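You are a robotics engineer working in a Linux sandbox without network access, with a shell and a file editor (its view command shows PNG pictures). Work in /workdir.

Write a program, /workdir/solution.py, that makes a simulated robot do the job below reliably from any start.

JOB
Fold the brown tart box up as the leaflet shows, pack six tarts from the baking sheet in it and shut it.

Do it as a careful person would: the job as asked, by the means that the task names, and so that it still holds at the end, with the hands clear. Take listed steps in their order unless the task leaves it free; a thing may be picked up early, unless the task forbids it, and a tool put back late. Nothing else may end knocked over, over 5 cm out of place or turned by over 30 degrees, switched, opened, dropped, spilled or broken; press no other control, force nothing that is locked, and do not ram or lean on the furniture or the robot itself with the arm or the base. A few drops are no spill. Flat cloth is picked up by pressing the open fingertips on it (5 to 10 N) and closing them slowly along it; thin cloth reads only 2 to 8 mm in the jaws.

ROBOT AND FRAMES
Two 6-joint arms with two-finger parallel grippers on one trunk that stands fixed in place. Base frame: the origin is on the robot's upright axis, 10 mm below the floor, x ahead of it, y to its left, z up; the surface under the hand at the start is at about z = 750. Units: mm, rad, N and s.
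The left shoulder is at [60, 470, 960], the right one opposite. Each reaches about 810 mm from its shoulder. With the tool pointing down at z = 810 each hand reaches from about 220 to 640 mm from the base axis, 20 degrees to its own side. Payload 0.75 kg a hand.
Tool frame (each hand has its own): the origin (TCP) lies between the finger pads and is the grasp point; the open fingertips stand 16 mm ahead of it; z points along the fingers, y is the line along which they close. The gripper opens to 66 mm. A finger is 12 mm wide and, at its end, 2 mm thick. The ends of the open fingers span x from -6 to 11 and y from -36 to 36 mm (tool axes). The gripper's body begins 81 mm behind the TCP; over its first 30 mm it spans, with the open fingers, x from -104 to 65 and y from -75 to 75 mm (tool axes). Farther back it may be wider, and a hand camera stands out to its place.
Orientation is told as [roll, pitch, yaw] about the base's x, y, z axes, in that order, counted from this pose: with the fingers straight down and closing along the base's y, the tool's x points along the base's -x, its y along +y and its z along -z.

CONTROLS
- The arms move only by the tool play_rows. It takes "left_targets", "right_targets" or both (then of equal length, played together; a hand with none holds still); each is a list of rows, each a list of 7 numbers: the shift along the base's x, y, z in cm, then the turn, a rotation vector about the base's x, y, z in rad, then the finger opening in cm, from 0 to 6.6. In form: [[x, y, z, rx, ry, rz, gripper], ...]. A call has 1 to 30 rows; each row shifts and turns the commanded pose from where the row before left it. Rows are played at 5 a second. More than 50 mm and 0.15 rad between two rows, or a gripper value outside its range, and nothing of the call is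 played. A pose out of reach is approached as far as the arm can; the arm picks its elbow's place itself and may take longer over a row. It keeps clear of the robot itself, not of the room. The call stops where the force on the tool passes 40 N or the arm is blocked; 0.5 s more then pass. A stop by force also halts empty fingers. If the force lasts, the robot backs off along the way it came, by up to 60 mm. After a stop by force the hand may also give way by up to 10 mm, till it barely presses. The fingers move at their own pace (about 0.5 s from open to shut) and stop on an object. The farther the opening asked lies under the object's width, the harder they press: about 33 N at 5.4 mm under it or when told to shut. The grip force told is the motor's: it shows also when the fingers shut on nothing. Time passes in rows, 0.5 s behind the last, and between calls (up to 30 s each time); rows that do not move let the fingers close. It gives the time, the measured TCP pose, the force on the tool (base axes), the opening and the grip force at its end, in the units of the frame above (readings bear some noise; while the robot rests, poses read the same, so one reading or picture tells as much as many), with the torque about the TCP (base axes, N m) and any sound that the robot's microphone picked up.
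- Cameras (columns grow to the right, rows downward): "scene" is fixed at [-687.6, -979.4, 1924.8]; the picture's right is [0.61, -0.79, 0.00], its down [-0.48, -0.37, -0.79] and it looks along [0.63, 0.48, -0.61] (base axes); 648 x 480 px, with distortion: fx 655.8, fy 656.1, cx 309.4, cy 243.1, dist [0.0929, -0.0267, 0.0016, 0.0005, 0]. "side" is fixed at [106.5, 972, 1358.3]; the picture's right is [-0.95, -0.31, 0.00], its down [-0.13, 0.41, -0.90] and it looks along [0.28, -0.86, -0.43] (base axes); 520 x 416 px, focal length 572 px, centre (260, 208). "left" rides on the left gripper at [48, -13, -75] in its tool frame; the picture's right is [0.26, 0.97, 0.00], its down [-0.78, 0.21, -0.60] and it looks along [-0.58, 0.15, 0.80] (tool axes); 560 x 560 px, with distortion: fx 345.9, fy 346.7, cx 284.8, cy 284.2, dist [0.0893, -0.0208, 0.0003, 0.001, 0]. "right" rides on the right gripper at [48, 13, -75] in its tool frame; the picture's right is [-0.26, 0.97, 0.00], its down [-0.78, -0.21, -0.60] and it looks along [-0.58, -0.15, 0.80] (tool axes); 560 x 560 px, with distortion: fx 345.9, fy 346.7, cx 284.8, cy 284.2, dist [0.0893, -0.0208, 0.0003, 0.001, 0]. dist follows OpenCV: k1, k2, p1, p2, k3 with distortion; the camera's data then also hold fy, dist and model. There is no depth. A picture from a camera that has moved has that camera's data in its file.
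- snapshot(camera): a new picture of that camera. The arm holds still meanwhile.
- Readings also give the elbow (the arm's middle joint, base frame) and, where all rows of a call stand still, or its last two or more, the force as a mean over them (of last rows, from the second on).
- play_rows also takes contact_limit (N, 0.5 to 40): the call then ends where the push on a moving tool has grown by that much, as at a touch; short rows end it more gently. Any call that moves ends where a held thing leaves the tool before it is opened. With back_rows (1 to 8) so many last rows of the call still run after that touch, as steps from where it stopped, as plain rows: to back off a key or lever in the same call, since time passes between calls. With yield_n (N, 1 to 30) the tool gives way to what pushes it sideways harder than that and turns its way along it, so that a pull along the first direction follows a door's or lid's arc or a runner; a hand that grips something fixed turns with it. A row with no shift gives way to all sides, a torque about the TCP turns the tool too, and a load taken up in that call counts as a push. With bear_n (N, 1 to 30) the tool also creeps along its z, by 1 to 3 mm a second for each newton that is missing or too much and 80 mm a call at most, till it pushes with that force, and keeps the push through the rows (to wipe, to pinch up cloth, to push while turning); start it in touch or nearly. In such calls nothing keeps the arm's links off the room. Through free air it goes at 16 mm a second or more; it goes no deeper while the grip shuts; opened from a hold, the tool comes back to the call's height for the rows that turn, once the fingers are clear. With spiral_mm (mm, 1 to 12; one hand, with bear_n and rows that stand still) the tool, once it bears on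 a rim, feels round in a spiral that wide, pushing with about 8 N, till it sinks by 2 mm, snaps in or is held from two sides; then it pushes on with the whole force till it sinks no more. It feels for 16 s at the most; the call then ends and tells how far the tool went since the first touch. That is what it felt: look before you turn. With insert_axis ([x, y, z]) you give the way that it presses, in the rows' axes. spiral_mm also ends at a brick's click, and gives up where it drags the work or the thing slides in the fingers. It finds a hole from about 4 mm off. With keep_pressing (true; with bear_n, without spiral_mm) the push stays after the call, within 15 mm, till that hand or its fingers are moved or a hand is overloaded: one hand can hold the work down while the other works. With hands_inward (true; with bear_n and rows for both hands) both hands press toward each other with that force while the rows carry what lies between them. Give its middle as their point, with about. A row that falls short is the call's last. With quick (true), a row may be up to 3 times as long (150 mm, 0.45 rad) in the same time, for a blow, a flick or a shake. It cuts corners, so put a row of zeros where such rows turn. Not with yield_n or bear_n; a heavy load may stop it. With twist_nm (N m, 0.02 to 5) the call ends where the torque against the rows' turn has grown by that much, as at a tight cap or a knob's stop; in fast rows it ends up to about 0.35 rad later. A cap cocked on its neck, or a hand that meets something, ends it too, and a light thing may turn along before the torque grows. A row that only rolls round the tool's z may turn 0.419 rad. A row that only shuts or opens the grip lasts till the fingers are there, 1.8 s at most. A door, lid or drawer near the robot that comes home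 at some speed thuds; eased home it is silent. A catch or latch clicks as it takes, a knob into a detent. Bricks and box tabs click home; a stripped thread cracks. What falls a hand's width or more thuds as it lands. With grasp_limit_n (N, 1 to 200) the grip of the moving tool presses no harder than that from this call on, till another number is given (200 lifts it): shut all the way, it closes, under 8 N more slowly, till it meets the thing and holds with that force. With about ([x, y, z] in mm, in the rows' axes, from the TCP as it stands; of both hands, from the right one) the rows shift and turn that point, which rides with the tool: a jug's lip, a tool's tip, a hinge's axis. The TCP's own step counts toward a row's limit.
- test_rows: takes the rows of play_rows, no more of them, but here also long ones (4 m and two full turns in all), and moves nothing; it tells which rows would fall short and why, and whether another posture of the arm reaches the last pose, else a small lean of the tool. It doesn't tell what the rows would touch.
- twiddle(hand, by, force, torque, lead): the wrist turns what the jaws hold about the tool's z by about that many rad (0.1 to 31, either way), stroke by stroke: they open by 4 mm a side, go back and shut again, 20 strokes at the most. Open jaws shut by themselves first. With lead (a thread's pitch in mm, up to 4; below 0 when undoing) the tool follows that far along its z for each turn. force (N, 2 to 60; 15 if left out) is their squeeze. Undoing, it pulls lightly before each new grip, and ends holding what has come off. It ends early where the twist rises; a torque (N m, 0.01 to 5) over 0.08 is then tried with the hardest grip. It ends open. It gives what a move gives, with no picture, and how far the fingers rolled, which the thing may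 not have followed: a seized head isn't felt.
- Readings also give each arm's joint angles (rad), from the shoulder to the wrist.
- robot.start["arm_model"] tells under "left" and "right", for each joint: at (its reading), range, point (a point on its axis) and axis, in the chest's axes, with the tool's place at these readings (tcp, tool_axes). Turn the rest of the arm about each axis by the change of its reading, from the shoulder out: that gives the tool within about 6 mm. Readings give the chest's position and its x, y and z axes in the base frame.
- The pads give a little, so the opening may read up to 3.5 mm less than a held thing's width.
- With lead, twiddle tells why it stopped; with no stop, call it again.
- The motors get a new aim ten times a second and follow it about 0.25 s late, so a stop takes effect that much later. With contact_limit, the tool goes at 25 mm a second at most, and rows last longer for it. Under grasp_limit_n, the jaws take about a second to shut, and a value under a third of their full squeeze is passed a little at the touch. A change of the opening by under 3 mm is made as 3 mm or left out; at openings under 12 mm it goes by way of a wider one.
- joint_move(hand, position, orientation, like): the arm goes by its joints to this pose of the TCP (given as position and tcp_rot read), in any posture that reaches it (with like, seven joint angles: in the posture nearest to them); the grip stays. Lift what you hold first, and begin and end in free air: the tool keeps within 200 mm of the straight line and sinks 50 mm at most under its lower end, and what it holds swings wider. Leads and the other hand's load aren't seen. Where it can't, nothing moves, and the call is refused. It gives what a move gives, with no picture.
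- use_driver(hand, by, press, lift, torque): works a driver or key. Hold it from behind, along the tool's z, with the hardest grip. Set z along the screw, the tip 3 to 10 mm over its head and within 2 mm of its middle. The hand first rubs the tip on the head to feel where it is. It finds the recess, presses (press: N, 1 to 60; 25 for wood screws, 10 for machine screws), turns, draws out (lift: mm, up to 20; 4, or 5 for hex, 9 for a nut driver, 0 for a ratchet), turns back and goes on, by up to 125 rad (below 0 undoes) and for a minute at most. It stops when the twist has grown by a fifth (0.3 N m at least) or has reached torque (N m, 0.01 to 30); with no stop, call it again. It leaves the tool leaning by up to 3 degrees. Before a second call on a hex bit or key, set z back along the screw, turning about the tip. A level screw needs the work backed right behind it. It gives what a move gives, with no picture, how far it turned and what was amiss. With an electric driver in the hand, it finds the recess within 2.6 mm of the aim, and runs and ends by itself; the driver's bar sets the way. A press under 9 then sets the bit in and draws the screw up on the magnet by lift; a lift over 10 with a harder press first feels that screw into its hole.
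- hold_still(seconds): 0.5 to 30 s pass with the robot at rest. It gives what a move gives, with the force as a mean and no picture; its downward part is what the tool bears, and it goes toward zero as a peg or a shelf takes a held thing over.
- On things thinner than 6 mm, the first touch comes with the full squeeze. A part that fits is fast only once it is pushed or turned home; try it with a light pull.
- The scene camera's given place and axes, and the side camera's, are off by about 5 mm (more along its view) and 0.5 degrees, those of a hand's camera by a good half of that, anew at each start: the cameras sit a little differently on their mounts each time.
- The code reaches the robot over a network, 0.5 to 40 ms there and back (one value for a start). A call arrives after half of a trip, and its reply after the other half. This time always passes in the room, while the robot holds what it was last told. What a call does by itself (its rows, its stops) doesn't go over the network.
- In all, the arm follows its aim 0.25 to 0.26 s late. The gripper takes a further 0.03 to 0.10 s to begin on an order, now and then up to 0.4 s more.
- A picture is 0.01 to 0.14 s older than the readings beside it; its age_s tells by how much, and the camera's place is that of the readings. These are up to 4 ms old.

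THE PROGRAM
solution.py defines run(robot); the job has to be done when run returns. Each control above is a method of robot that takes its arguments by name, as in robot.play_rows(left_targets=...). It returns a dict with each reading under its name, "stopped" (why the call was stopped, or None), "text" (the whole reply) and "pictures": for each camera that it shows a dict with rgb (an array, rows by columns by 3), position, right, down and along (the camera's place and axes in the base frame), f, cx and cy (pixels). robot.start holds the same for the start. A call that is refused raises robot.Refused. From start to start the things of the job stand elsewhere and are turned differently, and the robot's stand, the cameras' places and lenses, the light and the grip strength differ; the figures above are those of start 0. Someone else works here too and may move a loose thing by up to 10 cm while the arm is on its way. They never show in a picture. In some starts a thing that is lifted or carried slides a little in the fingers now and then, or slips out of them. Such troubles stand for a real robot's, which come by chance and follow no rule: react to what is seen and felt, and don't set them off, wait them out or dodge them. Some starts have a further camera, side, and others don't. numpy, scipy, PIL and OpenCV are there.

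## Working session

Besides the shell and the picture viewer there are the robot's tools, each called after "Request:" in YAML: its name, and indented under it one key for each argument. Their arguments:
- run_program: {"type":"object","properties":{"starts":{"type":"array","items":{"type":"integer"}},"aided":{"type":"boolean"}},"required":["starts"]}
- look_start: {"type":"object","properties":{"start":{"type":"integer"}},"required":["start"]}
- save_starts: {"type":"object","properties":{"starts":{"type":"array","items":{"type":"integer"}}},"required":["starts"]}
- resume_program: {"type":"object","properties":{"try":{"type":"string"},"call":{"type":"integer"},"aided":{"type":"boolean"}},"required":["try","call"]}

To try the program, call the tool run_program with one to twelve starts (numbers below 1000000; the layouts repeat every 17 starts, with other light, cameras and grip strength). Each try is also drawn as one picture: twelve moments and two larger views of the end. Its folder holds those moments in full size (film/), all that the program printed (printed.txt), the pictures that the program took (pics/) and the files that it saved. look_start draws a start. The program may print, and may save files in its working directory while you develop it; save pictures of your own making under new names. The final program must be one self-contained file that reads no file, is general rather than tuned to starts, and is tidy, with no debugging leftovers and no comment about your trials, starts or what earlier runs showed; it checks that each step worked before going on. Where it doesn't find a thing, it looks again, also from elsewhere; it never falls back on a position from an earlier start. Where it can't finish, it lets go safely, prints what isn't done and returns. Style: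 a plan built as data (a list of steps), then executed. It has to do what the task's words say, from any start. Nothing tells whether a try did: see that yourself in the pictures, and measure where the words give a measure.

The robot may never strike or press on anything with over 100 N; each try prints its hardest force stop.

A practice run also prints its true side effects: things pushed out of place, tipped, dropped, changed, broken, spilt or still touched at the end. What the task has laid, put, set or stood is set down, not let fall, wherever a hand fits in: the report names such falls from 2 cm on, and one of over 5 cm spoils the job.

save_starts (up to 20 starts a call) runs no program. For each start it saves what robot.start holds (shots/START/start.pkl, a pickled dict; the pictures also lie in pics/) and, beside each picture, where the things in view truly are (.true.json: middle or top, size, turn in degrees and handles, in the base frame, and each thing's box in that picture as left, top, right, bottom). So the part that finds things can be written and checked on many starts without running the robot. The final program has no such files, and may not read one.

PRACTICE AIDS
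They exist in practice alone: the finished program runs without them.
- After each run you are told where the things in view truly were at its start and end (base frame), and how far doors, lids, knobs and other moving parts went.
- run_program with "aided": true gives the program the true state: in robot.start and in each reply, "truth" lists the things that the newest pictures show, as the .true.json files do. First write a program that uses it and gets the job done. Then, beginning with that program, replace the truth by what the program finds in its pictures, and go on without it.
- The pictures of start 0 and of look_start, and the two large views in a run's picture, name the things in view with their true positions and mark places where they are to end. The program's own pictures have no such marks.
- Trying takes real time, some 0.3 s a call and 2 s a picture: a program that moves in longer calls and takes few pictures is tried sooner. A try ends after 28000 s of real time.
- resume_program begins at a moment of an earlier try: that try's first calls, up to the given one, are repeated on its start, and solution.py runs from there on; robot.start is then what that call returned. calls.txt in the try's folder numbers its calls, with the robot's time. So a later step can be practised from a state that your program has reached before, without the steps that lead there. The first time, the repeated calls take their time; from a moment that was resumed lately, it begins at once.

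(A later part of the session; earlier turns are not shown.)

View /tmp/p.png

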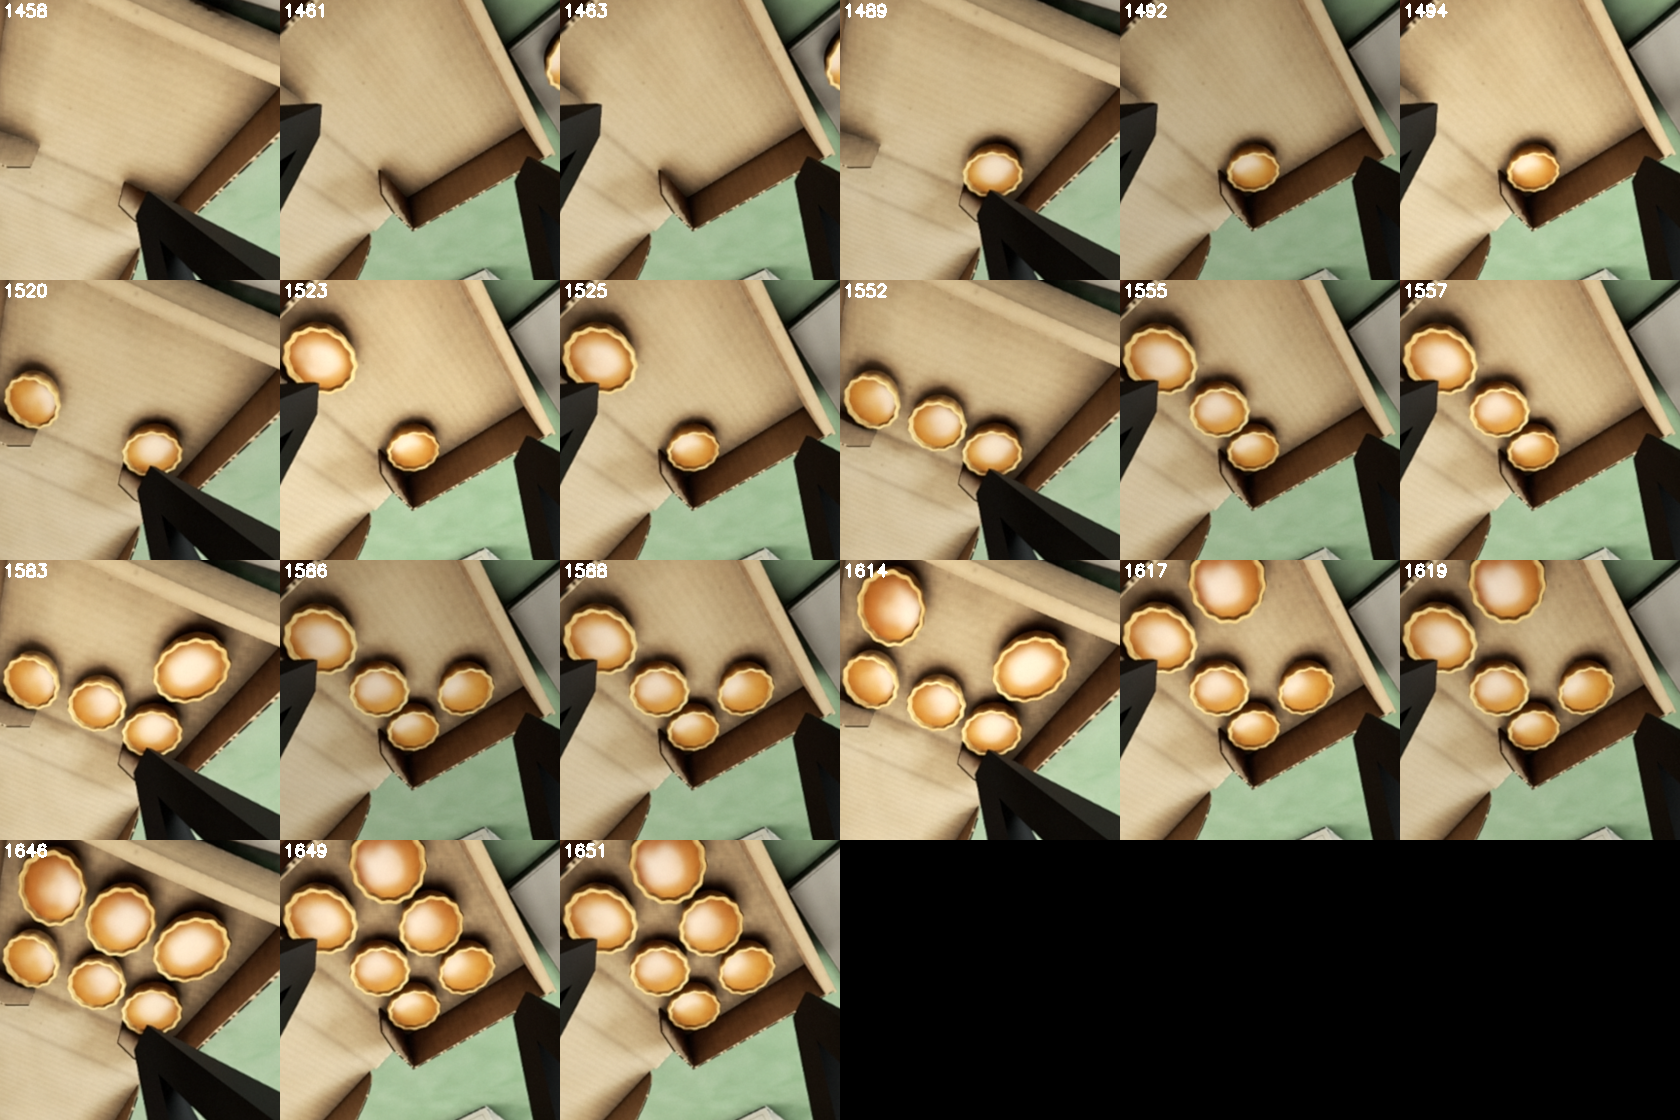

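```bash
cd /workdir; ls; ls dev src; wc -l src/*.py; cat src/c_see.py
```

```text
dbg.txt
det.txt
dev
lst.py
pics
runs
shots
solution.py
src
start0
dev:
S.py
U.py
V.npy
att.py
ba.py
cal.py
cam.py
corr.py
det.sh
drags.py
dry.py
e1.py
e10.py
e11.py
e12.py
e13.py
e14.py
e15.py
e16.py
e17.py
e18.py
e19.py
e2.py
e20.py
e21.py
e3.py
e4.py
e5.py
e6.py
e7.py
e8.py
e9.py
ears.py
ed.py
ends.py
final.sh
final_090.py
fit0.py
fits12.pkl
fits13.pkl
fits5.pkl
fits7.pkl
fl.py
fs.py
g1.py
g2.py
getpic.py
half.json
head.txt
hinges.py
kfit.py
kfit2.py
kin.py
last.sh
lastpics.py
lib.py
lib0.py
lib1.py
lib2.py
lint.py
lp.py
mk.sh
mk2.sh
mkcal.py
mont.py
mosaic.npy
mosaic.py
p_arm.py
p_box.py
p_dev.py
p_fold.py
pick.py
plot.py
r1.py
r2.py
r3.py
r4.py
r5.py
r6.py
r7.py
r8.py
s.sh
sfit.py
sfit2.py
src_089
src_090
st.py
sum.py
t1.py
t10.py
t2.py
t28.py
t3.py
t4.py
t5.py
t6.py
t7.py
t8.py
t9.py
tips.py
top.py
v.py
v8.py
x1.py
x10.py
x11.py
x12.py
x13.py
x14.py
x15.py
x16.py
x17.py
x18.py
x2.py
x3.py
x4.py
x5.py
x6.py
x7.py
x8.py
x9.py
y1.py
y1t.py
y2.py

src:
a_arm.py
b_box.py
c_see.py
d_room.py
e_bench.py
f_folds.py
g_work.py
h_tarts.py
i_plan.py
z_dev.py
   316 src/a_arm.py
   121 src/b_box.py
   260 src/c_see.py
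    68 src/d_room.py
   174 src/e_bench.py
   417 src/f_folds.py
   196 src/g_work.py
   234 src/h_tarts.py
    50 src/i_plan.py
    83 src/z_dev.py
  1919 total


# ---------------------------------------------------------------- seeing

def finger(gap, side, length=72, step=12):
    """Corners of one finger, a wedge, in tool axes from the point between the fingertips."""
    return np.array([(x * (6 + 0.33 * s), side * (gap / 2 + y), -s) for s in np.arange(0, length + 1, step)
                     for x in (-1, 1) for y in (0.1 * s, 2.5 + 0.38 * s)])


def rim_samples(step=4.0):
    """Points along the faces' outlines: the face's number, the point, the outline's direction there."""
    samples = []
    for number, panel in enumerate(PANELS.values()):
        for a, b in zip(np.array(panel.outline), np.roll(panel.outline, -1, 0)):
            samples += [(number, *(a + unit(b - a) * d), 0, *unit(b - a), 0)
                        for d in np.arange(2.5, np.linalg.norm(b - a) - 2, step)]
    samples = np.array(samples)
    samples[(samples[:, 2] > 186) & (abs(abs(samples[:, 1]) - TAB_MIDDLE) < TAB_WIDTH / 2), 2] += CARD
    return samples[:, 0].astype(int), samples[:, 1:4], samples[:, 4:]


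def hangs_on(name, other):
    return name == other or bool(PANELS[name].parent) and hangs_on(PANELS[name].parent, other)


TAB_MIDDLE, TAB_WIDTH = 58.7, 33.5
RIM_FACE, RIM_POINT, RIM_DIRECTION = rim_samples()
CREASES = list(PANELS)[1:]
MOVED_BY = np.array([[hangs_on(name, crease) for crease in CREASES] for name in PANELS])


@dataclass
class Edges:
    """Outline points in view: their face, whether the picture has an edge there, how many pixels out it lies, and
    how that changes with a shift and a turn of the box and with each crease."""
    face: np.ndarray
    found: np.ndarray
    offset: np.ndarray
    slope: np.ndarray
    trust: np.ndarray
    points: np.ndarray = None  # DEV

    def weights(self, scale):
        return self.found * self.trust / (1 + (self.offset / scale) ** 2) ** 2

    def agreeing(self, tolerance=1.5):
        return self.found & (np.abs(self.offset) < tolerance)


class View:
    """A picture of a hand camera."""

    def __init__(self, picture, arm):
        self.lens, self.arm = picture, arm
        R = camera_axes(picture) @ arm.mount[1].T
        self.q = arm.joints(picture["position"] - R @ arm.mount[0], R, arm.q)
        self.rgb = cv2.GaussianBlur(np.asarray(picture["rgb"], np.float32), (0, 0), 0.8)
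        self.warmth, self.brightness = self.rgb @ np.float32([1, -0.7, -0.3]), self.rgb.mean(2)
        self.hidden = np.zeros(self.warmth.shape, np.float32)
        self.eye, self.axes = arm.mount
        for side in (-1, 1):
            hull = cv2.convexHull(self.project(finger(arm.gap, side) + TCP_TO_TIPS * Z).astype(np.int32))
            cv2.fillConvexPoly(self.hidden, hull, 1)
            cv2.polylines(self.hidden, [hull], True, 1, 40)
        self.eye, self.axes = arm.camera(self.q)

    def project(self, points):
        seen = (points - self.eye) @ self.axes
        x, y = np.clip(np.moveaxis(seen[..., :2], -1, 0) / np.maximum(seen[..., 2], 1), -3, 3)
        k1, k2, p1, p2, _ = self.lens["dist"]
        r2 = np.minimum(x * x + y * y, 2)
        radial = 1 + k1 * r2 + k2 * r2 ** 2
        return np.stack([self.lens["cx"] + self.lens["f"] * (x * radial + 2 * p1 * x * y + p2 * (r2 + 2 * x * x)),
                         self.lens["cy"] + self.lens["fy"] * (y * radial + p1 * (r2 + 2 * y * y) + 2 * p2 * x * y)], -1)

    def sample(self, points, *images):
        """Whether a grid of points is in view, and what the images hold there."""
        pixels = self.project(points).astype(np.float32)
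        hidden, *values = [cv2.remap(image, pixels, None, cv2.INTER_LINEAR, borderValue=1)
                           for image in (self.hidden, *images)]
        share = np.clip((ROBOT_DECK - points[..., 2]) / (self.eye[2] - points[..., 2]), 0, 1)
        past_deck = points[..., 0] + share * np.minimum(self.eye[0] - points[..., 0], 0) > ROBOT_FRONT - 10
        return ((hidden == 0) & past_deck, *values)

    def edges(self, box, reach):
        """Look for the box's outline up to `reach` pixels from where it should be."""
        frames = box.frames()
        R, t = (np.array(part)[RIM_FACE] for part in zip(*frames.values()))
        points, along = (R @ RIM_POINT[..., None])[..., 0] + t, (R @ RIM_DIRECTION[..., None])[..., 0]
        across = unit(np.cross(along, points - self.eye))
        across *= np.sign((across * np.cross(along, R[:, :, 2])).sum(1))[:, None]
        points += CARD * R[:, :, 2] * ((across * R[:, :, 2]).sum(1) > 0)[:, None]
        behind = np.minimum(*(box.card_behind(self.eye, points + out * across) for out in (2.5, 6)))
        use = (behind > 6) & self.sample(points[None])[0][0]
        use[0] = True
        face, points, across, free = RIM_FACE[use], points[use], across[use], np.isinf(behind[use])
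        pixel = 1 / np.maximum(np.linalg.norm(self.project(points + across) - self.project(points), axis=1), 0.1)
        steps = np.arange(-reach - 2, reach + 2.1, 0.5)
        seen, warmth, brightness = self.sample(points[:, None] + (pixel[:, None] * steps)[..., None] * across[:, None],
                                               self.warmth, self.brightness)
        strength = np.where(free[:, None], (warmth[:, :-6] - warmth[:, 6:]) / 10,
                            np.abs(np.log((brightness[:, 1:-5] + 20) / (brightness[:, 5:-1] + 20))) / 0.06)
        steps, strength = steps[4:-4], strength * (seen[:, :-6] & seen[:, 6:])
        peaks = strength[:, 1:-1] * (strength[:, 1:-1] >= np.maximum(1, np.maximum(strength[:, :-2], strength[:, 2:])))
        best = (peaks * (1 - 0.4 * (steps / reach) ** 2)).argmax(1)
        before, peak, after = np.take_along_axis(strength, best[:, None] + [0, 1, 2], 1).T
        offset = steps[best] + 0.25 * np.clip((after - before) / np.maximum(2 * peak - before - after, 1e-6), -1, 1)
        trust = np.where(free, 1, 0.4) * np.clip(brightness.max(1) / 60, 0, 1) ** 2
        pivots, hinges = box.hinges(frames)
        folding = np.radians((np.cross(hinges, points[:, None] - pivots) * across[:, None]).sum(2)) * MOVED_BY[face]
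        slope = np.c_[across, np.radians(np.cross(points - box.origin, across)), folding] / pixel[:, None]
        return Edges(face, peaks.any(1), offset, slope, trust, points)  # DEV
        return Edges(face, peaks.any(1), offset, slope, trust)

    def align(self, box, widest):
        """Move the camera till the box fits the picture."""
        for reach in narrowing(widest):
            edges = self.edges(box, reach)
            step = robust_step([edges], np.arange(6), vec(20, 20, 20, 3, 3, 3), np.zeros(6), reach)
            back = spin(-np.radians(step[3:]))
            self.eye, self.axes = box.origin + back @ (self.eye - box.origin - step[:3]), back @ self.axes
        return edges


def narrowing(widest):
    return [reach for reach in (40, 30, 20, 12, 7, 4, 3, 3) if reach <= widest]


def robust_step(all_edges, columns, spreads, so_far, reach):
    """The change that lays the outline on the edges found, paying little heed to strays."""
    step = np.zeros(len(columns))
    for scale in np.maximum(reach * vec(2, 1, 0.6, 0.4, 0.3), 1):
        stiffness, pull = np.diag(spreads ** -2.0), -so_far / spreads ** 2
        for edges in all_edges:
            slope = edges.slope[:, columns]
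            weighted = slope.T * replace(edges, offset=edges.offset - slope @ step).weights(scale) / scale ** 2
            stiffness, pull = stiffness + weighted @ slope, pull + weighted @ edges.offset
        step = np.linalg.solve(stiffness, pull)
    return step


def fit_box(box, views, spreads, widest, drift=30):
    """Refine the box's place and its folds; `spreads` tells by how many degrees each crease may be off."""
    columns = [0, 1, 5] + [6 + CREASES.index(name) for name in spreads]
    change, fitted = np.zeros(len(columns)), box
    for reach in narrowing(widest):
        change += robust_step([view.edges(fitted, reach) for view in views], columns,
                              vec(drift, drift, drift / 3, *spreads.values()), change, reach)
        folds = {name: box.angles[name] + by for name, by in zip(spreads, change[3:])}
        fitted = Box(box.origin + vec(*change[:2], 0), box.yaw + change[2], {**box.angles, **folds})
    return fitted


def agreement(box, views, crease=None, tolerance=2.0):
    """How much of the outline, or of the part beyond a crease, the pictures bear out, and how much is in view."""
    good = total = 0
    for view in views:
        edges = view.edges(box, tolerance + 1)
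        trust = edges.trust * (MOVED_BY[edges.face, CREASES.index(crease)] if crease else 1)
        good, total = good + trust @ edges.agreeing(tolerance), total + trust.sum()
    return good, total


def merit(box, views, crease=None):
    good, total = agreement(box, views, crease)
    return good - 0.4 * total


def measure_box(box, views, outcome, locked):
    """Fit the box to the pictures; its folds may have got any part of the way to those of the outcome."""
    def refitted(trial, widest):
        return fit_box(trial, views, dict.fromkeys([*trial.bent(locked), *outcome], 5), widest)

    def best(trials):
        return max(trials, key=lambda trial: merit(trial, views))

    start, end = [box.angles[name] for name in outcome], list(outcome.values())
    count = int(np.abs(np.subtract(end, start)).max(initial=0) / 15 + 1.5)
    box = best(refitted(box.folded(dict(zip(outcome, angles))), 30) for angles in np.linspace(start, end, count))
    for name in CREASES:
        if name not in locked and merit(box, views, name) < -3:
            other = best(box.folded({name: angle}) for angle in range(-45 if name in EARS else 0, 116, 3))
            box = refitted(other, 7) if merit(other, views, name) > 3 else box
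    return refitted(box, 4)


def table_grid(level, cell):
    x, y = np.meshgrid(np.arange(-100, 950, cell), np.arange(-950, 700, cell), indexing="ij")
    return np.stack([x, y, np.full(x.shape, level)], -1)


def likely_places(box, view, cell=6, count=5):
    """Places of the box, anywhere on the table, at which its shape matches the warm part of the picture."""
    grid = table_grid(box.origin[2], cell)
    seen, warmth = view.sample(grid, cv2.GaussianBlur(view.warmth, (0, 0), 2))
    seen = seen.astype(np.float32)
    around = cv2.GaussianBlur(warmth * seen, (0, 0), 3) / (cv2.GaussianBlur(seen, (0, 0), 3) + 1e-3)
    contrast, places = np.tanh((warmth - around) / 5) * seen, []
    for yaw in range(-180, 180, 5):
        shape = np.zeros((141, 141), np.float32)
        for corners in replace(box, yaw=yaw).corners().values():
            shadow = view.eye + (corners - view.eye) * ((box.origin[2] - view.eye[2]) / (corners - view.eye)[:, 2:])
            cv2.fillConvexPoly(shape, np.round((shadow - box.origin)[:, 1::-1] / cell + 70).astype(np.int32), 1)
        match = cv2.filter2D(contrast, -1, shape - cv2.GaussianBlur(shape, (0, 0), 3), borderType=cv2.BORDER_CONSTANT)
        places.append((match.max(), Box(grid[np.unravel_index(match.argmax(), match.shape)], yaw, box.angles)))
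    peaks = [place for k, place in enumerate(places) if place[0] >= max(places[k - 1][0], places[k - 71][0])]
    return [place for _, place in sorted(peaks, key=lambda place: -place[0])[:count]]


@dataclass
class Sighting:
    """A camera's place and axes in the frame of the flat blank, and the weight of that finding."""
    view: View
    eye: np.ndarray
    axes: np.ndarray
    weight: np.ndarray

    def misfit(self, errors, origin, yaw):
        eye, axes = self.view.arm.camera(self.view.q, errors)
        R = axes @ self.axes.T
        return self.weight @ np.r_[eye - R @ self.eye - origin, np.degrees(rotation_vector(R @ turn(Z, -yaw)))]


def looseness(slope):
    """The covariance of the box's shift and turn that these outline points leave, if each is a pixel off."""
    return np.linalg.inv(slope[:, :6].T @ slope[:, :6] + 1e-4 * np.eye(6))


def sight_blank(view, box, reach=40):
    """The sighting that the picture gives, or None if the blank's outline does not fit well."""
    view.eye, view.axes = view.arm.camera(view.q)
    edges = view.align(box, reach)
    good = edges.agreeing(1)
    if good.sum() < max(55, 0.55 * len(good)):
        return None
    covariance = looseness(edges.slope[good]) + np.diag([0.5] * 3 + [0.06] * 3) ** 2
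    return Sighting(view, box.local(view.eye), turn(Z, -box.yaw) @ view.axes,
                    np.linalg.inv(np.linalg.cholesky(covariance)))


def calibrate(arms, box, sightings):
    """Fit both arms' errors and the blank's place to the sightings; give the blank and each sighting's misfit."""
    spreads = np.r_[np.tile([0.015, 0.01, 0.01, 0.05, 0.03, 0.05] + [3] * 6 + [0.005] * 3, 2), 50, 50, 50, 20]

    def unpack(scaled):
        values = scaled * spreads
        return dict(zip(HANDS, (values[:15], values[15:30]))), box.origin + values[30:33], box.yaw + values[33]

    def misfits(scaled):
        errors, origin, yaw = unpack(scaled)
        return np.array([each.misfit(errors[each.view.arm.name], origin, yaw) for each in sightings])

    guess = np.r_[np.concatenate([arms[name].errors for name in HANDS]), 0, 0, 0, 0] / spreads
    best = least_squares(lambda scaled: np.r_[misfits(scaled).ravel(), scaled], guess, loss="soft_l1", f_scale=2,
                         ftol=1e-4, max_nfev=40).x
    errors, origin, yaw = unpack(best)
    for name in HANDS:
        arms[name].errors[:] = errors[name]
    return Box(origin, yaw), np.linalg.norm(misfits(best), axis=1)
```

```bash
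cd /workdir; cat src/g_work.py
```

```text
# ---------------------------------------------------------------- working on the box

ROOMY, TIGHT = 25.0, -4.0
MANNERS = ((0, 1), (0, 1), (0, 1.4), (2.5, 1.2), (-2.5, 1.2))


class Folder(Bench):
    """Keeps track of the box, puts it where the hands can work on it, and does the moves."""

    doubted, empty, locked, overloads = False, True, (), 0

    def vantage_points(self, arm, creases):
        """The two poses from which the camera tells most about the box's place and about these creases."""
        columns = [0, 1, 5] + [6 + CREASES.index(name) for name in creases]
        corners = self.box.corners()
        target = np.mean([corners[name].mean(0) for name in ("floor", *creases)], 0)
        options = []
        for x, y, yaw in itertools.product((-130, 0, 130), (-150, 0, 150), (-45, 0, 45, 90, 135)):
            pose = aimed(vec(target[0] + x, target[1] + y, self.room.level + 230), target, yaw)
            if self.comfortable(arm, pose):
                edges = self.foreseen(arm, pose)
                slope = edges.slope[:, columns] * edges.trust[:, None]
                options.append((slope.T @ slope + 0.2 * np.eye(len(columns)), pose))
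        pairs = sorted(itertools.combinations(options, 2), key=lambda pair: np.linalg.inv(pair[0][0] + pair[1][0]).diagonal()
                       @ np.r_[10, 10, 50, np.ones(len(creases))])
        return [pose for _, pose in pairs[0]] if pairs else self.overviews(arm)

    def look(self, outcome):
        """Measure where the box is and how it is folded; search the table for it if it is not where it was."""
        self.park(self.left)
        for needed in (0.76, 0.68, 0.58, 0.48):
            views = list(self.views_from(self.right, self.vantage_points(self.right, outcome)))
            box = measure_box(self.box, views, outcome, self.locked)
            good, total = agreement(box, views)
            self.report(box, views, outcome)  # DEV
            if good > max(needed * total, 40):
                self.box = box
                return
            views += self.views_from(self.right, self.overviews(self.right)[:3])
            places = [measure_box(place, views, outcome, self.locked)
                      for view in views for place in likely_places(self.box, view, count=2)
                      if np.linalg.norm(place.origin - self.box.origin) < 250 and abs(place.yaw - self.box.yaw) < 110]
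            found = max(places, key=lambda place: merit(place, views), default=self.box)
            self.box = replace(found, angles=self.box.angles) if merit(found, views) > 0 else self.box
        raise Failed("the box is not to be seen")

    def glance(self, arm, folds):
        """Whether the hand's camera still shows the box near where it is thought to be; take up the shift."""
        view, expected = self.picture(arm), self.box.folded(folds)
        box = fit_box(expected, [view], dict.fromkeys(expected.bent(self.locked), 3), 12, 2)
        for shift, swing in ((0, 0), (10, 0), (-10, 0), (8, 6), (-8, -6)):
            start = Box(expected.origin + shift * heading(expected.yaw + 90), expected.yaw + swing, expected.angles)
            other = fit_box(start, [view], dict.fromkeys(expected.bent(self.locked), 5), 30, 10)
            box = other if merit(other, [view]) > max(merit(box, [view]), 5) + 15 else box
        good, total = agreement(box, [view], tolerance=2.5)
        dbg('  glance', self.box.local(box.origin)[:2], round(box.yaw - self.box.yaw, 1), f'{good:.0f}/{total:.0f}', self.off(box))  # DEV
        if good > max(0.5 * total, 30):
            self.box = replace(box, angles=self.box.angles)
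        return good > 0.3 * total - 3

    def footing(self, box, outline):
        """How far the box may shift before it meets another thing or hangs over the table's edge."""
        R = turn(Z, box.yaw)
        points, bearing = box.origin + outline @ R.T, box.origin + BEARING_POINTS @ R.T
        return min(self.room.clearance(points) - 5, self.room.at(self.room.from_edge, bearing).min(),
                   box.origin[0] - ROBOT_FRONT - 70)

    def margin(self, moves, box, hopeless=-1000):
        """By how many mm the moves stay within the arms' easy reach and clear of the room, with the box there."""
        least, postures = ROOMY, {}
        for move in moves:
            arm = self.arms[move.hand]
            for pose in map(box.place, move.poses[:-1][::3] + move.poses[-1:]):
                before = postures[arm] if move.speed else USUAL_POSTURE
                try:
                    postures[arm] = q = arm.solve(pose, before)
                except Unreachable:
                    return -1000
                least = min(least, arm.ease(q), self.clearance(arm, q, pose.gap))
                if move.speed and (q[4] * before[4] < 0 or np.abs(q - before).max() > 2.5):
                    return -1000
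                if pose.force[2] < -10:
                    least = min(least, self.room.at(self.room.from_edge, pose.fingertips()).min() - 3,
                                (np.hypot(*(pose.p - arm.shoulder)[:2]) - 265) / 2)
                if least <= hopeless:
                    return least
        return least

    def ways_to(self, place):
        """The ways in which the box can be brought to the place: by a side that stands, or by sliding it."""
        angles, shift = self.box.angles, Box(self.box.local(place.origin), place.yaw - self.box.yaw)
        return ([straighten(angles, name, shift) for name in SIDES if angles[name] > 65]
                + [drag(*spot, shift) for spot in ((0, -60), (60, 0), (-60, 0)) if not shift.yaw and self.empty])

    def better_place(self, moves, outline, present):
        """The moves that bring the box to the best place for these moves, if that is better than where it is."""
        best, best_place, best_way = present + 3, self.box, None
        passable = min(self.footing(self.box, outline), 0) - 1
        xs, ys, yaws = range(240, 501, 20), range(-420, 61, 30), range(-30, 31, 10)
        for _ in range(2):
            yaws = [self.box.yaw, *yaws] if max(self.box.angles[name] for name in SIDES) > 65 else [self.box.yaw]
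            places = [Box(vec(x, y, self.room.level), yaw) for x, y, yaw in itertools.product(xs, ys, yaws)]
            for cost, place in sorted(((self.bother(place), place) for place in places), key=lambda pair: pair[0]):
                score = self.footing(place, outline) - cost
                if score > best and (score := min(score, self.margin(moves, place, best + cost) - cost)) > best:
                    between = [Box(self.box.origin + t * (place.origin - self.box.origin),
                                   self.box.yaw + t * (place.yaw - self.box.yaw)) for t in np.arange(0.1, 1, 0.2)]
                    room, way = max(((self.margin(way, self.box), way) for way in self.ways_to(place)), key=lambda pair: pair[0])
                    if room > TIGHT and min(self.footing(box, outline) for box in between) > passable:
                        best, best_place, best_way = score, place, way
            xs, ys, yaws = vec(*best_place.origin[:2], best_place.yaw)[:, None] + np.outer((8, 12, 4), (-1, 0, 1))
        dbg('  place', round(present), '->', round(best), best_place.origin[:2], round(best_place.yaw), bool(best_way)); self.aimed_at = best_place  # DEV
        return best_place, best_way

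    def bother(self, place):
        return 0.1 * abs(place.yaw) + 0.01 * np.linalg.norm(place.origin - self.box.origin)

    def prepare(self, recipe, creases=()):
        """Bring the box where the recipe's moves can be done, and give these moves."""
        for left in (3, 2, 1, 0):
            moves, outline = recipe(self.box.angles), Box(np.zeros(3), 0, self.box.angles).cloud()
            room = self.margin(moves, self.box)
            present = min(room, self.footing(self.box, outline))
            if present >= (8 if left == 3 else 2) or not left:
                break
            place, way = self.better_place(moves, outline, present - self.bother(self.box))
            if not way:
                break
            self.perform(way)
            self.box = replace(place, angles=self.box.angles)
            self.look({name: self.box.angles[name] for name in creases})
        if room < TIGHT:
            raise Failed("there is no room for the hands")
        return moves

    def do(self, move, felt):
        """Do one move and note what the hand feels; after several force stops in a row it presses more lightly."""
        arm, gently = self.arms[move.hand], 0.88 ** np.clip(self.overloads - 1, 0, 2)
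        poses = [self.box.place(pose.moved(felt.offset, force=gently * pose.force)) for pose in move.poses]
        if move.gap is not None:
            poses = [replace(arm.goal, gap=move.gap)] * 2
        if not move.speed:
            self.travel(arm, *poses)
        elif poses:
            self.glide(arm, *poses, speed=move.speed, grasp_limit_n=move.squeeze)
        felt.miss, felt.gap = self.box.local(arm.tips().p) - self.box.local(arm.goal.p), arm.gap
        felt.offset = felt.offset + move.heed * felt.miss
        felt.fingertips += (self.box.local(arm.tips().fingertips()) - felt.offset * Z,)
        self.show(arm, move, felt)  # DEV
        if move.speed and np.linalg.norm(felt.miss) > 22 or felt.offset[2] > 8:
            raise Stopped("the hand is held up")
        if move.dwell:
            self.wait(move.dwell)
        if move.glance is not None and not self.glance(arm, move.glance) and not self.doubted:
            self.doubted = True
            raise Stopped("the box has moved")

    def perform(self, moves, aside=0.0):
        """Do the moves; back off if the box is not where it was seen, or if a hand is stopped or held up."""
        self.clicks, called_for, felt = 0, {None: True}, {hand: Felt(aside * (X + Y)) for hand in HANDS}
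        try:
            self.park(self.other(self.arms[moves[0].hand]))
            for move in moves:
                self.number = [m is move for m in moves].index(True)  # DEV
                if move.when not in called_for:
                    called_for[move.when] = move.when(replace(felt[move.hand], clicks=self.clicks))
                if called_for[move.when]:
                    self.do(move, felt[move.hand])
            self.doubted, self.overloads = False, 0
        except (Stopped, Unreachable) as why:
            self.overloads += "force" in str(why)
            dbg('  !! back off:', repr(why))  # DEV
            self.back_off()

    def lock(self, folds):
        """Take these folds as fixed from now on."""
        self.box, self.locked = self.box.folded(folds), tuple(folds)

    def fold(self, recipe, outcome, counted, wanted, enough, tries, clicks):
        """Repeat the recipe till the counted creases together are folded as far as is wanted and have clicked,
        or at last are folded far enough. While they stay flat, each try is aimed and gripped a little differently."""
        def folded():
            return sum(self.box.angles[name] for name in counted)

        heard = 0
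        for attempt in range(tries + 3):
            if folded() >= wanted and heard >= clicks or attempt >= tries and folded() >= enough:
                return
            aside, firmer = MANNERS[attempt % len(MANNERS) if folded() < FLAT else 0]
            self.perform([replace(move, squeeze=min(firmer * move.squeeze, 200)) for move in self.prepare(recipe, outcome)], aside)
            heard = self.clicks + heard * (folded() >= wanted)
            self.look(outcome)
        if folded() < enough:
            raise Failed("the fold does not hold")
```

```bash
cd /workdir; cat src/h_tarts.py src/i_plan.py
```

```text
# ---------------------------------------------------------------- the tarts

TART_RADIUS, TART_TOP, TART_GRIP = 27.0, 25.0, 3.0
BOX_HEIGHT, HOVERING, LOW_HEIGHT, CARRYING_HEIGHT = 55.0, 26.0, 32.0, 64.0
SLOTS = np.array([(x, y, TART_TOP - 2) for y in (-34, 26) for x in (59, -59, 0)])


def likeness_to_tart(view, grid, cell, in_box):
    """How clearly, on most sides, the picture shows a tart round each point of the grid: in the box by its bright rim,
    elsewhere by being more orange than its surroundings."""
    red, green, blue = cv2.split(view.rgb)
    ridges = cv2.dilate(cv2.morphologyEx(np.log(green + 20), cv2.MORPH_TOPHAT, np.ones((7, 7))), np.ones((3, 3)))
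    seen, orange, ridges = view.sample(grid, (red - blue) / (red + blue + 60), ridges)
    seen = cv2.erode(np.float32(seen & (unit(view.eye - grid)[..., 2] > 0.5)), np.ones((5, 5)))
    orange = cv2.GaussianBlur(orange, (0, 0), 1.2 / cell)

    def rings(image, *radii):
        return np.array([[cv2.warpAffine(image, np.c_[np.eye(2), -radius / cell * heading(way)[:2]], image.shape[::-1])
                          for way in np.arange(0, 360, 22.5)] for radius in radii])

    sides = np.where(in_box, 0.6 * (rings(ridges, 22.5, 25).max(0) - rings(ridges, 12, 15).mean(0)),
                     rings(orange, 18.5, 21.5).max(0) - rings(orange, 27, 31).min(0))
    in_view = rings(seen, 18, 31).min(0) > 0.99
    return np.where(in_view.sum(0) >= 13, np.sort(np.where(in_view, sides, 1), 0)[1:7].mean(0), np.nan)


def tarts_in(views, box, centre, span, cell=2.0):
    """The middles of the tarts' tops that the pictures show round the centre, the clearest first."""
    steps = np.arange(-span, span + 1, cell)
    grid = vec(*centre[:2], box.origin[2] + TART_TOP) + np.stack(np.meshgrid(steps, steps, 0, indexing="ij"), -1)[:, :, 0]
    local = box.local(grid)
    in_box, on_card = within_walls(local) > 16, (np.abs(local + 110 * Y) < (125, 215, 100)).all(-1)
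    maps = np.reshape([likeness_to_tart(view, grid, cell, in_box) for view in views], (-1, *in_box.shape))
    likeness, tarts = np.nansum(maps, 0) / np.maximum(np.isfinite(maps).sum(0), 1) * (in_box | ~on_card), []
    SCORES.clear()  # DEV
    while likeness.max() > 0.065:
        peak = grid[np.unravel_index(likeness.argmax(), likeness.shape)]
        near = np.linalg.norm(grid - peak, axis=-1) < 40
        tarts.append(np.average(grid[near], 0, np.maximum(likeness[near] - 0.7 * likeness.max(), 0)))
        SCORES.append(likeness.max())  # DEV
        likeness[near] = 0
    return np.reshape(tarts, (-1, 3))
SCORES = []  # DEV


def tart_grip(top, yaw, tilt, gap):
    R = tool(yaw, tilt, yaw)
    return Pose(top + (11 - abs(tilt) / 15) * R[:, 2], R, gap)


def within_walls(points):
    """How far points in the box's frame lie inside its walls."""
    return np.minimum(105 - np.abs(points[..., 0]), 75 - np.abs(points[..., 1] + 1.5))


def packing_and_shutting(angles, tilt):
    """The moves that decide where the box has to stand, if the hand may lean so far to reach its back row."""
    grips = [tart_grip(slot, -60 if slot[0] >= 0 else -85, tilt if slot[1] < 0 else tilt - 16, 60) for slot in SLOTS]
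    return [Move("left", [pose]) for grip in grips for pose in (grip, grip.up(CARRYING_HEIGHT))] + shut_lid(angles)


class Packer(Folder):
    """Finds the tarts and sets them in the box with the left hand."""

    def bring_near(self):
        """Put the box as near to the left hand as there is room for."""
        for tilt in (22, 28, 34, 40):
            with contextlib.suppress(Failed):
                self.prepare(lambda angles: packing_and_shutting(angles, tilt))
                return self.park(self.right)
        raise Failed("the left hand cannot reach into the box")

    def view_of(self, target, side):
        """A picture of the spot from a little to one side, or None if the left hand cannot get there."""
        way = target - self.left.shoulder
        yaw = np.degrees(np.arctan2(way[1], way[0])) + 15 * side
        poses = [aimed(target + 190 * Z - short * heading(yaw) + 40 * side * heading(yaw - 90), target, yaw)
                 for short in range(50, 300, 30)]
        return next(self.views_from(self.left, [pose for pose in poses if self.comfortable(self.left, pose)][:2]), None)

    def views_of_box(self):
        return list(filter(None, [self.view_of(self.slots()[1], -1), self.view_of(self.box.origin, 1)]))

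    def packed_tarts(self, set_down):
        """The tarts in the box; one that was set down there and is not made out is taken to be at its slot."""
        views = self.views_of_box()
        if not self.glance(self.left, {}):
            self.look({})
            self.bring_near()
            views = self.views_of_box()
        tarts = tarts_in(views, self.box, self.box.origin, 150)
        tarts = tarts[within_walls(self.box.local(tarts)) > 0]
        self.report_tarts(tarts)  # DEV
        slots = self.slots()[sorted(set_down)]
        unseen = slots[cdist(slots, tarts).min(1, initial=1000) > 35]
        return np.r_[tarts, unseen[:max(len(set_down) - len(tarts), 0)]]

    def loose_tarts(self, tried):
        """The tarts outside the box: look at the sheet, and farther round till one is seen that has not been tried twice."""
        sheet = self.room.grid[self.room.from_sheet < 0].mean(0)
        between, views = (sheet + self.box.origin) / 2, []
        for targets in ([sheet] * 2, [sheet + 110 * heading(way) for way in (-90, 0, 90, 180)],
                        [between + 170 * heading(way) for way in (0, 180)]):
            views += filter(None, map(self.view_of, targets, itertools.cycle((-1, 1))))
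            tarts = tarts_in(views, self.box, between, 400)
            tarts = tarts[np.min([self.room.at(self.room.from_edge, tarts), self.room.at(self.room.from_leaflet, tarts),
                                  -within_walls(self.box.local(tarts))], 0) > 12]
            dbg('  loose', len(tarts), *[f'{x*100:.0f}' for x in SCORES])  # DEV
            if ((cdist(tarts, tried) < 15).sum(1) < 2).any():
                break
        return tarts

    def slots(self):
        return self.box.origin + SLOTS @ turn(Z, self.box.yaw).T

    def fit_of(self, grip, others):
        """How much room, up to 5 mm, the left hand has in this grip on a tart."""
        try:
            postures = [self.left.solve(pose, USUAL_POSTURE) for pose in (grip, grip.up(CARRYING_HEIGHT))]
        except Unreachable:
            return -1000
        points = grip.p + np.r_[HAND_BODY, finger(grip.gap, 1, step=4), finger(grip.gap, -1, step=4)] @ grip.R.T
        local = self.box.local(points)
        walls = within_walls(local) if within_walls(self.box.local(grip.p)) > 0 else -10 - within_walls(local)
        beside = cdist(points[:, :2], others[:, :2]).min(1, initial=1000) - TART_RADIUS
        return min(5, *[self.left.ease(q) / 4 for q in postures], self.clearance(self.left, postures[0], grip.gap, 0),
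                   np.maximum(walls, local[:, 2] - BOX_HEIGHT).min() + 5, np.maximum(beside, local[:, 2] - TART_TOP).min())

    def grips(self, tart, slot, others):
        """The hand's yaw at the tart and at the slot, and the tilt that it keeps on the way."""
        options = []
        for tilt in range(-6, 43, 3):
            fits, yaws = zip(*[max((self.fit_of(tart_grip(top, yaw, tilt, gap), others) - abs(yaw + 50) / 100, yaw)
                                   for yaw in range(-140, 41, 10)) for top, gap in ((tart, 66), (slot, 61))])
            options.append((min(fits) - abs(tilt) / 10, *yaws, tilt))
        fit, *angles = max(options)
        dbg('  grips', tart[:2].round(), round(fit), angles)  # DEV
        if fit < -8:
            raise Unreachable
        return angles

    def corrected(self, pose):
        """The pose to ask for, to make up for what the left hand is off its last one."""
        return pose.moved(np.clip(self.left.goal.p - self.left.tips().p, -6, 6))

    def sight(self, tart, reach):
        """Where the left hand's camera shows the tart now."""
        for seen in tarts_in([self.picture(self.left)], self.box, tart, 70, 1):
            dbg('  sight', (seen - tart)[:2].round(), f'{SCORES[0]:.2f}')  # DEV
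            if np.linalg.norm(seen - tart) < reach:
                return seen
        raise Stopped("the tart is not where it was")

    def reach_round(self, tart, yaw, tilt, wary):
        """Bring the open fingers down round the tart, if it is still there when they are just above it."""
        self.travel(self.left, tart_grip(tart, yaw, tilt, 66).back(75 - tilt / 3).up(0.7 * tilt))
        tart = self.sight(tart, 20)
        self.glide(self.left, tart_grip(tart, yaw, tilt, 66).up(HOVERING), speed=7)
        if wary:
            self.sight(tart, 7)
        self.glide(self.left, self.corrected(tart_grip(tart, yaw, tilt, 66)), speed=4)
        return tart

    def carry(self, pose, speed):
        """Move the tart in the jaws; a stop ends that only if the tart is gone or the stop comes again."""
        for _ in range(3):
            with contextlib.suppress(Stopped):
                self.left.goal = replace(self.left.goal, gap=0)
                self.glide(self.left, replace(pose, gap=0), speed=speed, holding=True, grasp_limit_n=TART_GRIP)
                if self.left.gap > TART_RADIUS:
                    return
            if self.left.gap < TART_RADIUS:
                break
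        raise Stopped("the tart cannot be carried on")

    def carry_over(self, way):
        """Carry the tart low along the way and over the box's wall; where that cannot be done, put it back."""
        outside = [pose for pose in way if within_walls(self.box.local(pose.p)) < -50]
        rise = (outside or way[:1])[-1]
        try:
            for pose in (way[0].up(LOW_HEIGHT), rise.up(LOW_HEIGHT), rise.up(CARRYING_HEIGHT), way[-1].up(CARRYING_HEIGHT)):
                self.carry(pose, 12)
            self.carry(way[-1].up(HOVERING), 7)
        except (Stopped, Unreachable):
            if self.left.gap > TART_RADIUS:
                here, above = self.left.tips(), way[0].up(CARRYING_HEIGHT)
                for pose in (here.up(above.p[2] - here.p[2]), above, way[0]):
                    self.carry(pose, 7)
            raise

    def transfer(self, tart, slot, others, wary):
        """Take a tart and set it down at the slot."""
        arm, (first_yaw, last_yaw, tilt) = self.left, self.grips(tart, slot, others)
        tart = self.reach_round(tart, first_yaw, tilt, wary)
        held = (tart - arm.tips().p) @ arm.goal.R * (1, 0, 1)
        self.carry(arm.goal, 40)
        self.take(self.robot.hold_still(seconds=1))
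        dbg('  held', tart[:2].round(), held.round(), 'gap', arm.gap, arm.grip, f'{SCORES[-1]:.2f}')  # DEV
        self.empty, way = False, []
        for top, yaw in zip(np.linspace(tart, slot, 40), np.linspace(first_yaw, last_yaw, 40)):
            R = tool(yaw, tilt, yaw)
            way.append(Pose(top - R @ held, R, 0))
        self.carry_over(way)
        self.carry(self.corrected(way[-1]), 4)
        dbg('  set', self.box.local(arm.tips().p + arm.tips().R @ held).round(), 'gap', arm.gap, arm.grip)  # DEV
        free = replace(arm.goal, gap=min(arm.gap + 10, 66))
        self.glide(arm, free, free, speed=40)
        self.glide(arm, free.up(20), free.up(CARRYING_HEIGHT), speed=6)

    def pack(self):
        """Set tarts in the free slots, those that lie astray in the box first, till all six are in their places."""
        self.bring_near()
        set_down, tried = set(), np.empty((0, 3))
        for _ in range(18):
            tarts = self.packed_tarts(set_down)
            waiting = np.flatnonzero((cdist(tarts, self.slots()).min(1) > 16) & (cdist(tarts, tried) > 10).all(1))
            if not len(waiting):
                if len(tarts) >= len(SLOTS):
                    return
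                loose = self.loose_tarts(tried)
                waiting, tarts = np.argsort((cdist(loose, tried) < 15).sum(1) // 2, kind="stable"), np.r_[loose, tarts]
            for number in waiting[:1]:
                tart, others, tried = tarts[number], np.delete(tarts, number, 0), np.r_[tried, tarts[[number]]]
                space = cdist(self.slots(), others).min(1, initial=2 * TART_RADIUS - 6)
                try:
                    if space.max() > 2 * TART_RADIUS - 14:
                        self.transfer(tart, self.slots()[space.argmax()], others, wary=(cdist([tart], tried) < 7).sum() < 2)
                        set_down = set_down - set(np.flatnonzero(cdist([tart], self.slots()) < 35)) | {space.argmax()}
                except (Stopped, Unreachable):
                    dbg('  !! tart:', repr(__import__('sys').exc_info()[1]))  # DEV
                    self.back_off()
        raise Failed("not all six tarts are seen in the box")


# ---------------------------------------------------------------- the plan

@dataclass
class Step:
    name: str
    action: callable
    details: tuple = ()


def folding(name, outcome, recipe, *details, wanted, enough, tries, counted=None, clicks=0):
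    """A step that repeats a recipe till the creases, together, stay folded by so many degrees."""
    return Step(name, Folder.fold,
                (lambda angles: recipe(angles, *details), outcome, counted or outcome, wanted, enough, tries, clicks))


PLAN = [
    Step("find the flat box", Bench.survey),
    *[folding(f"fold the {side} up", {side: 85}, fold_face, side, 174, 57, 145, wanted=82, enough=78, tries=14) for side in SIDES],
    *[folding(f"fold the {ear} in", {ear: 85}, fold_ear, ear, wanted=74, enough=66, tries=2) for ear in EARS],
    folding("bend the inner wall up", {"inner wall": 80}, bend_inner_wall, wanted=75, enough=71, tries=12),
    folding("fold the front wall up", {"front wall": 45}, raise_front, wanted=32, enough=28, tries=9),
    *[folding(f"set the {side} upright", {side: 88}, straighten, side, wanted=89, enough=70, tries=1) for side in SIDES[::-1]],
    folding("roll the inner wall over the ears", {"front wall": 90, "wall top": 80, "inner wall": 100}, roll_over,
            wanted=82, enough=82, tries=6, counted=("front wall",), clicks=2),
    Step("take the tray as locked", Folder.lock, (LOCKED_TRAY,)),
    *[folding(f"fold the {wing} up", {wing: 96}, fold_face, wing, 168, 48, wanted=88, enough=82, tries=10) for wing in WINGS],
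    folding("fold the flap up", {"flap": 55}, fold_face, "flap", 100, 26, wanted=48, enough=42, tries=7),
    *[folding(f"press the {ear} in", {ear: 95}, iron_ear, ear, wanted=88, enough=82, tries=2) for ear in EARS[2:]],
    folding("fold the back wall up", {"back wall": 32}, raise_back, wanted=18, enough=14, tries=2),
    Step("pack six tarts", Packer.pack),
    folding("shut the lid", {"back wall": 90, "lid": 90, "flap": 88}, shut_lid, wanted=174, enough=174, tries=3,
            counted=("back wall", "lid")),
]


def run(robot):
    worker = Packer(robot)
    troubles = (Failed, Stopped, Unreachable, ValueError, robot.Refused)
    for number, step in enumerate(PLAN):
        try:
            step.action(worker, *step.details)
        except troubles as why:
            print(f"Could not {step.name}: {why}. Not done:", "; ".join(each.name for each in PLAN[number:]))
            break
    else:
        print("The box is folded up, holds six tarts and is shut.")
    with contextlib.suppress(*troubles):
        worker.back_off()
```

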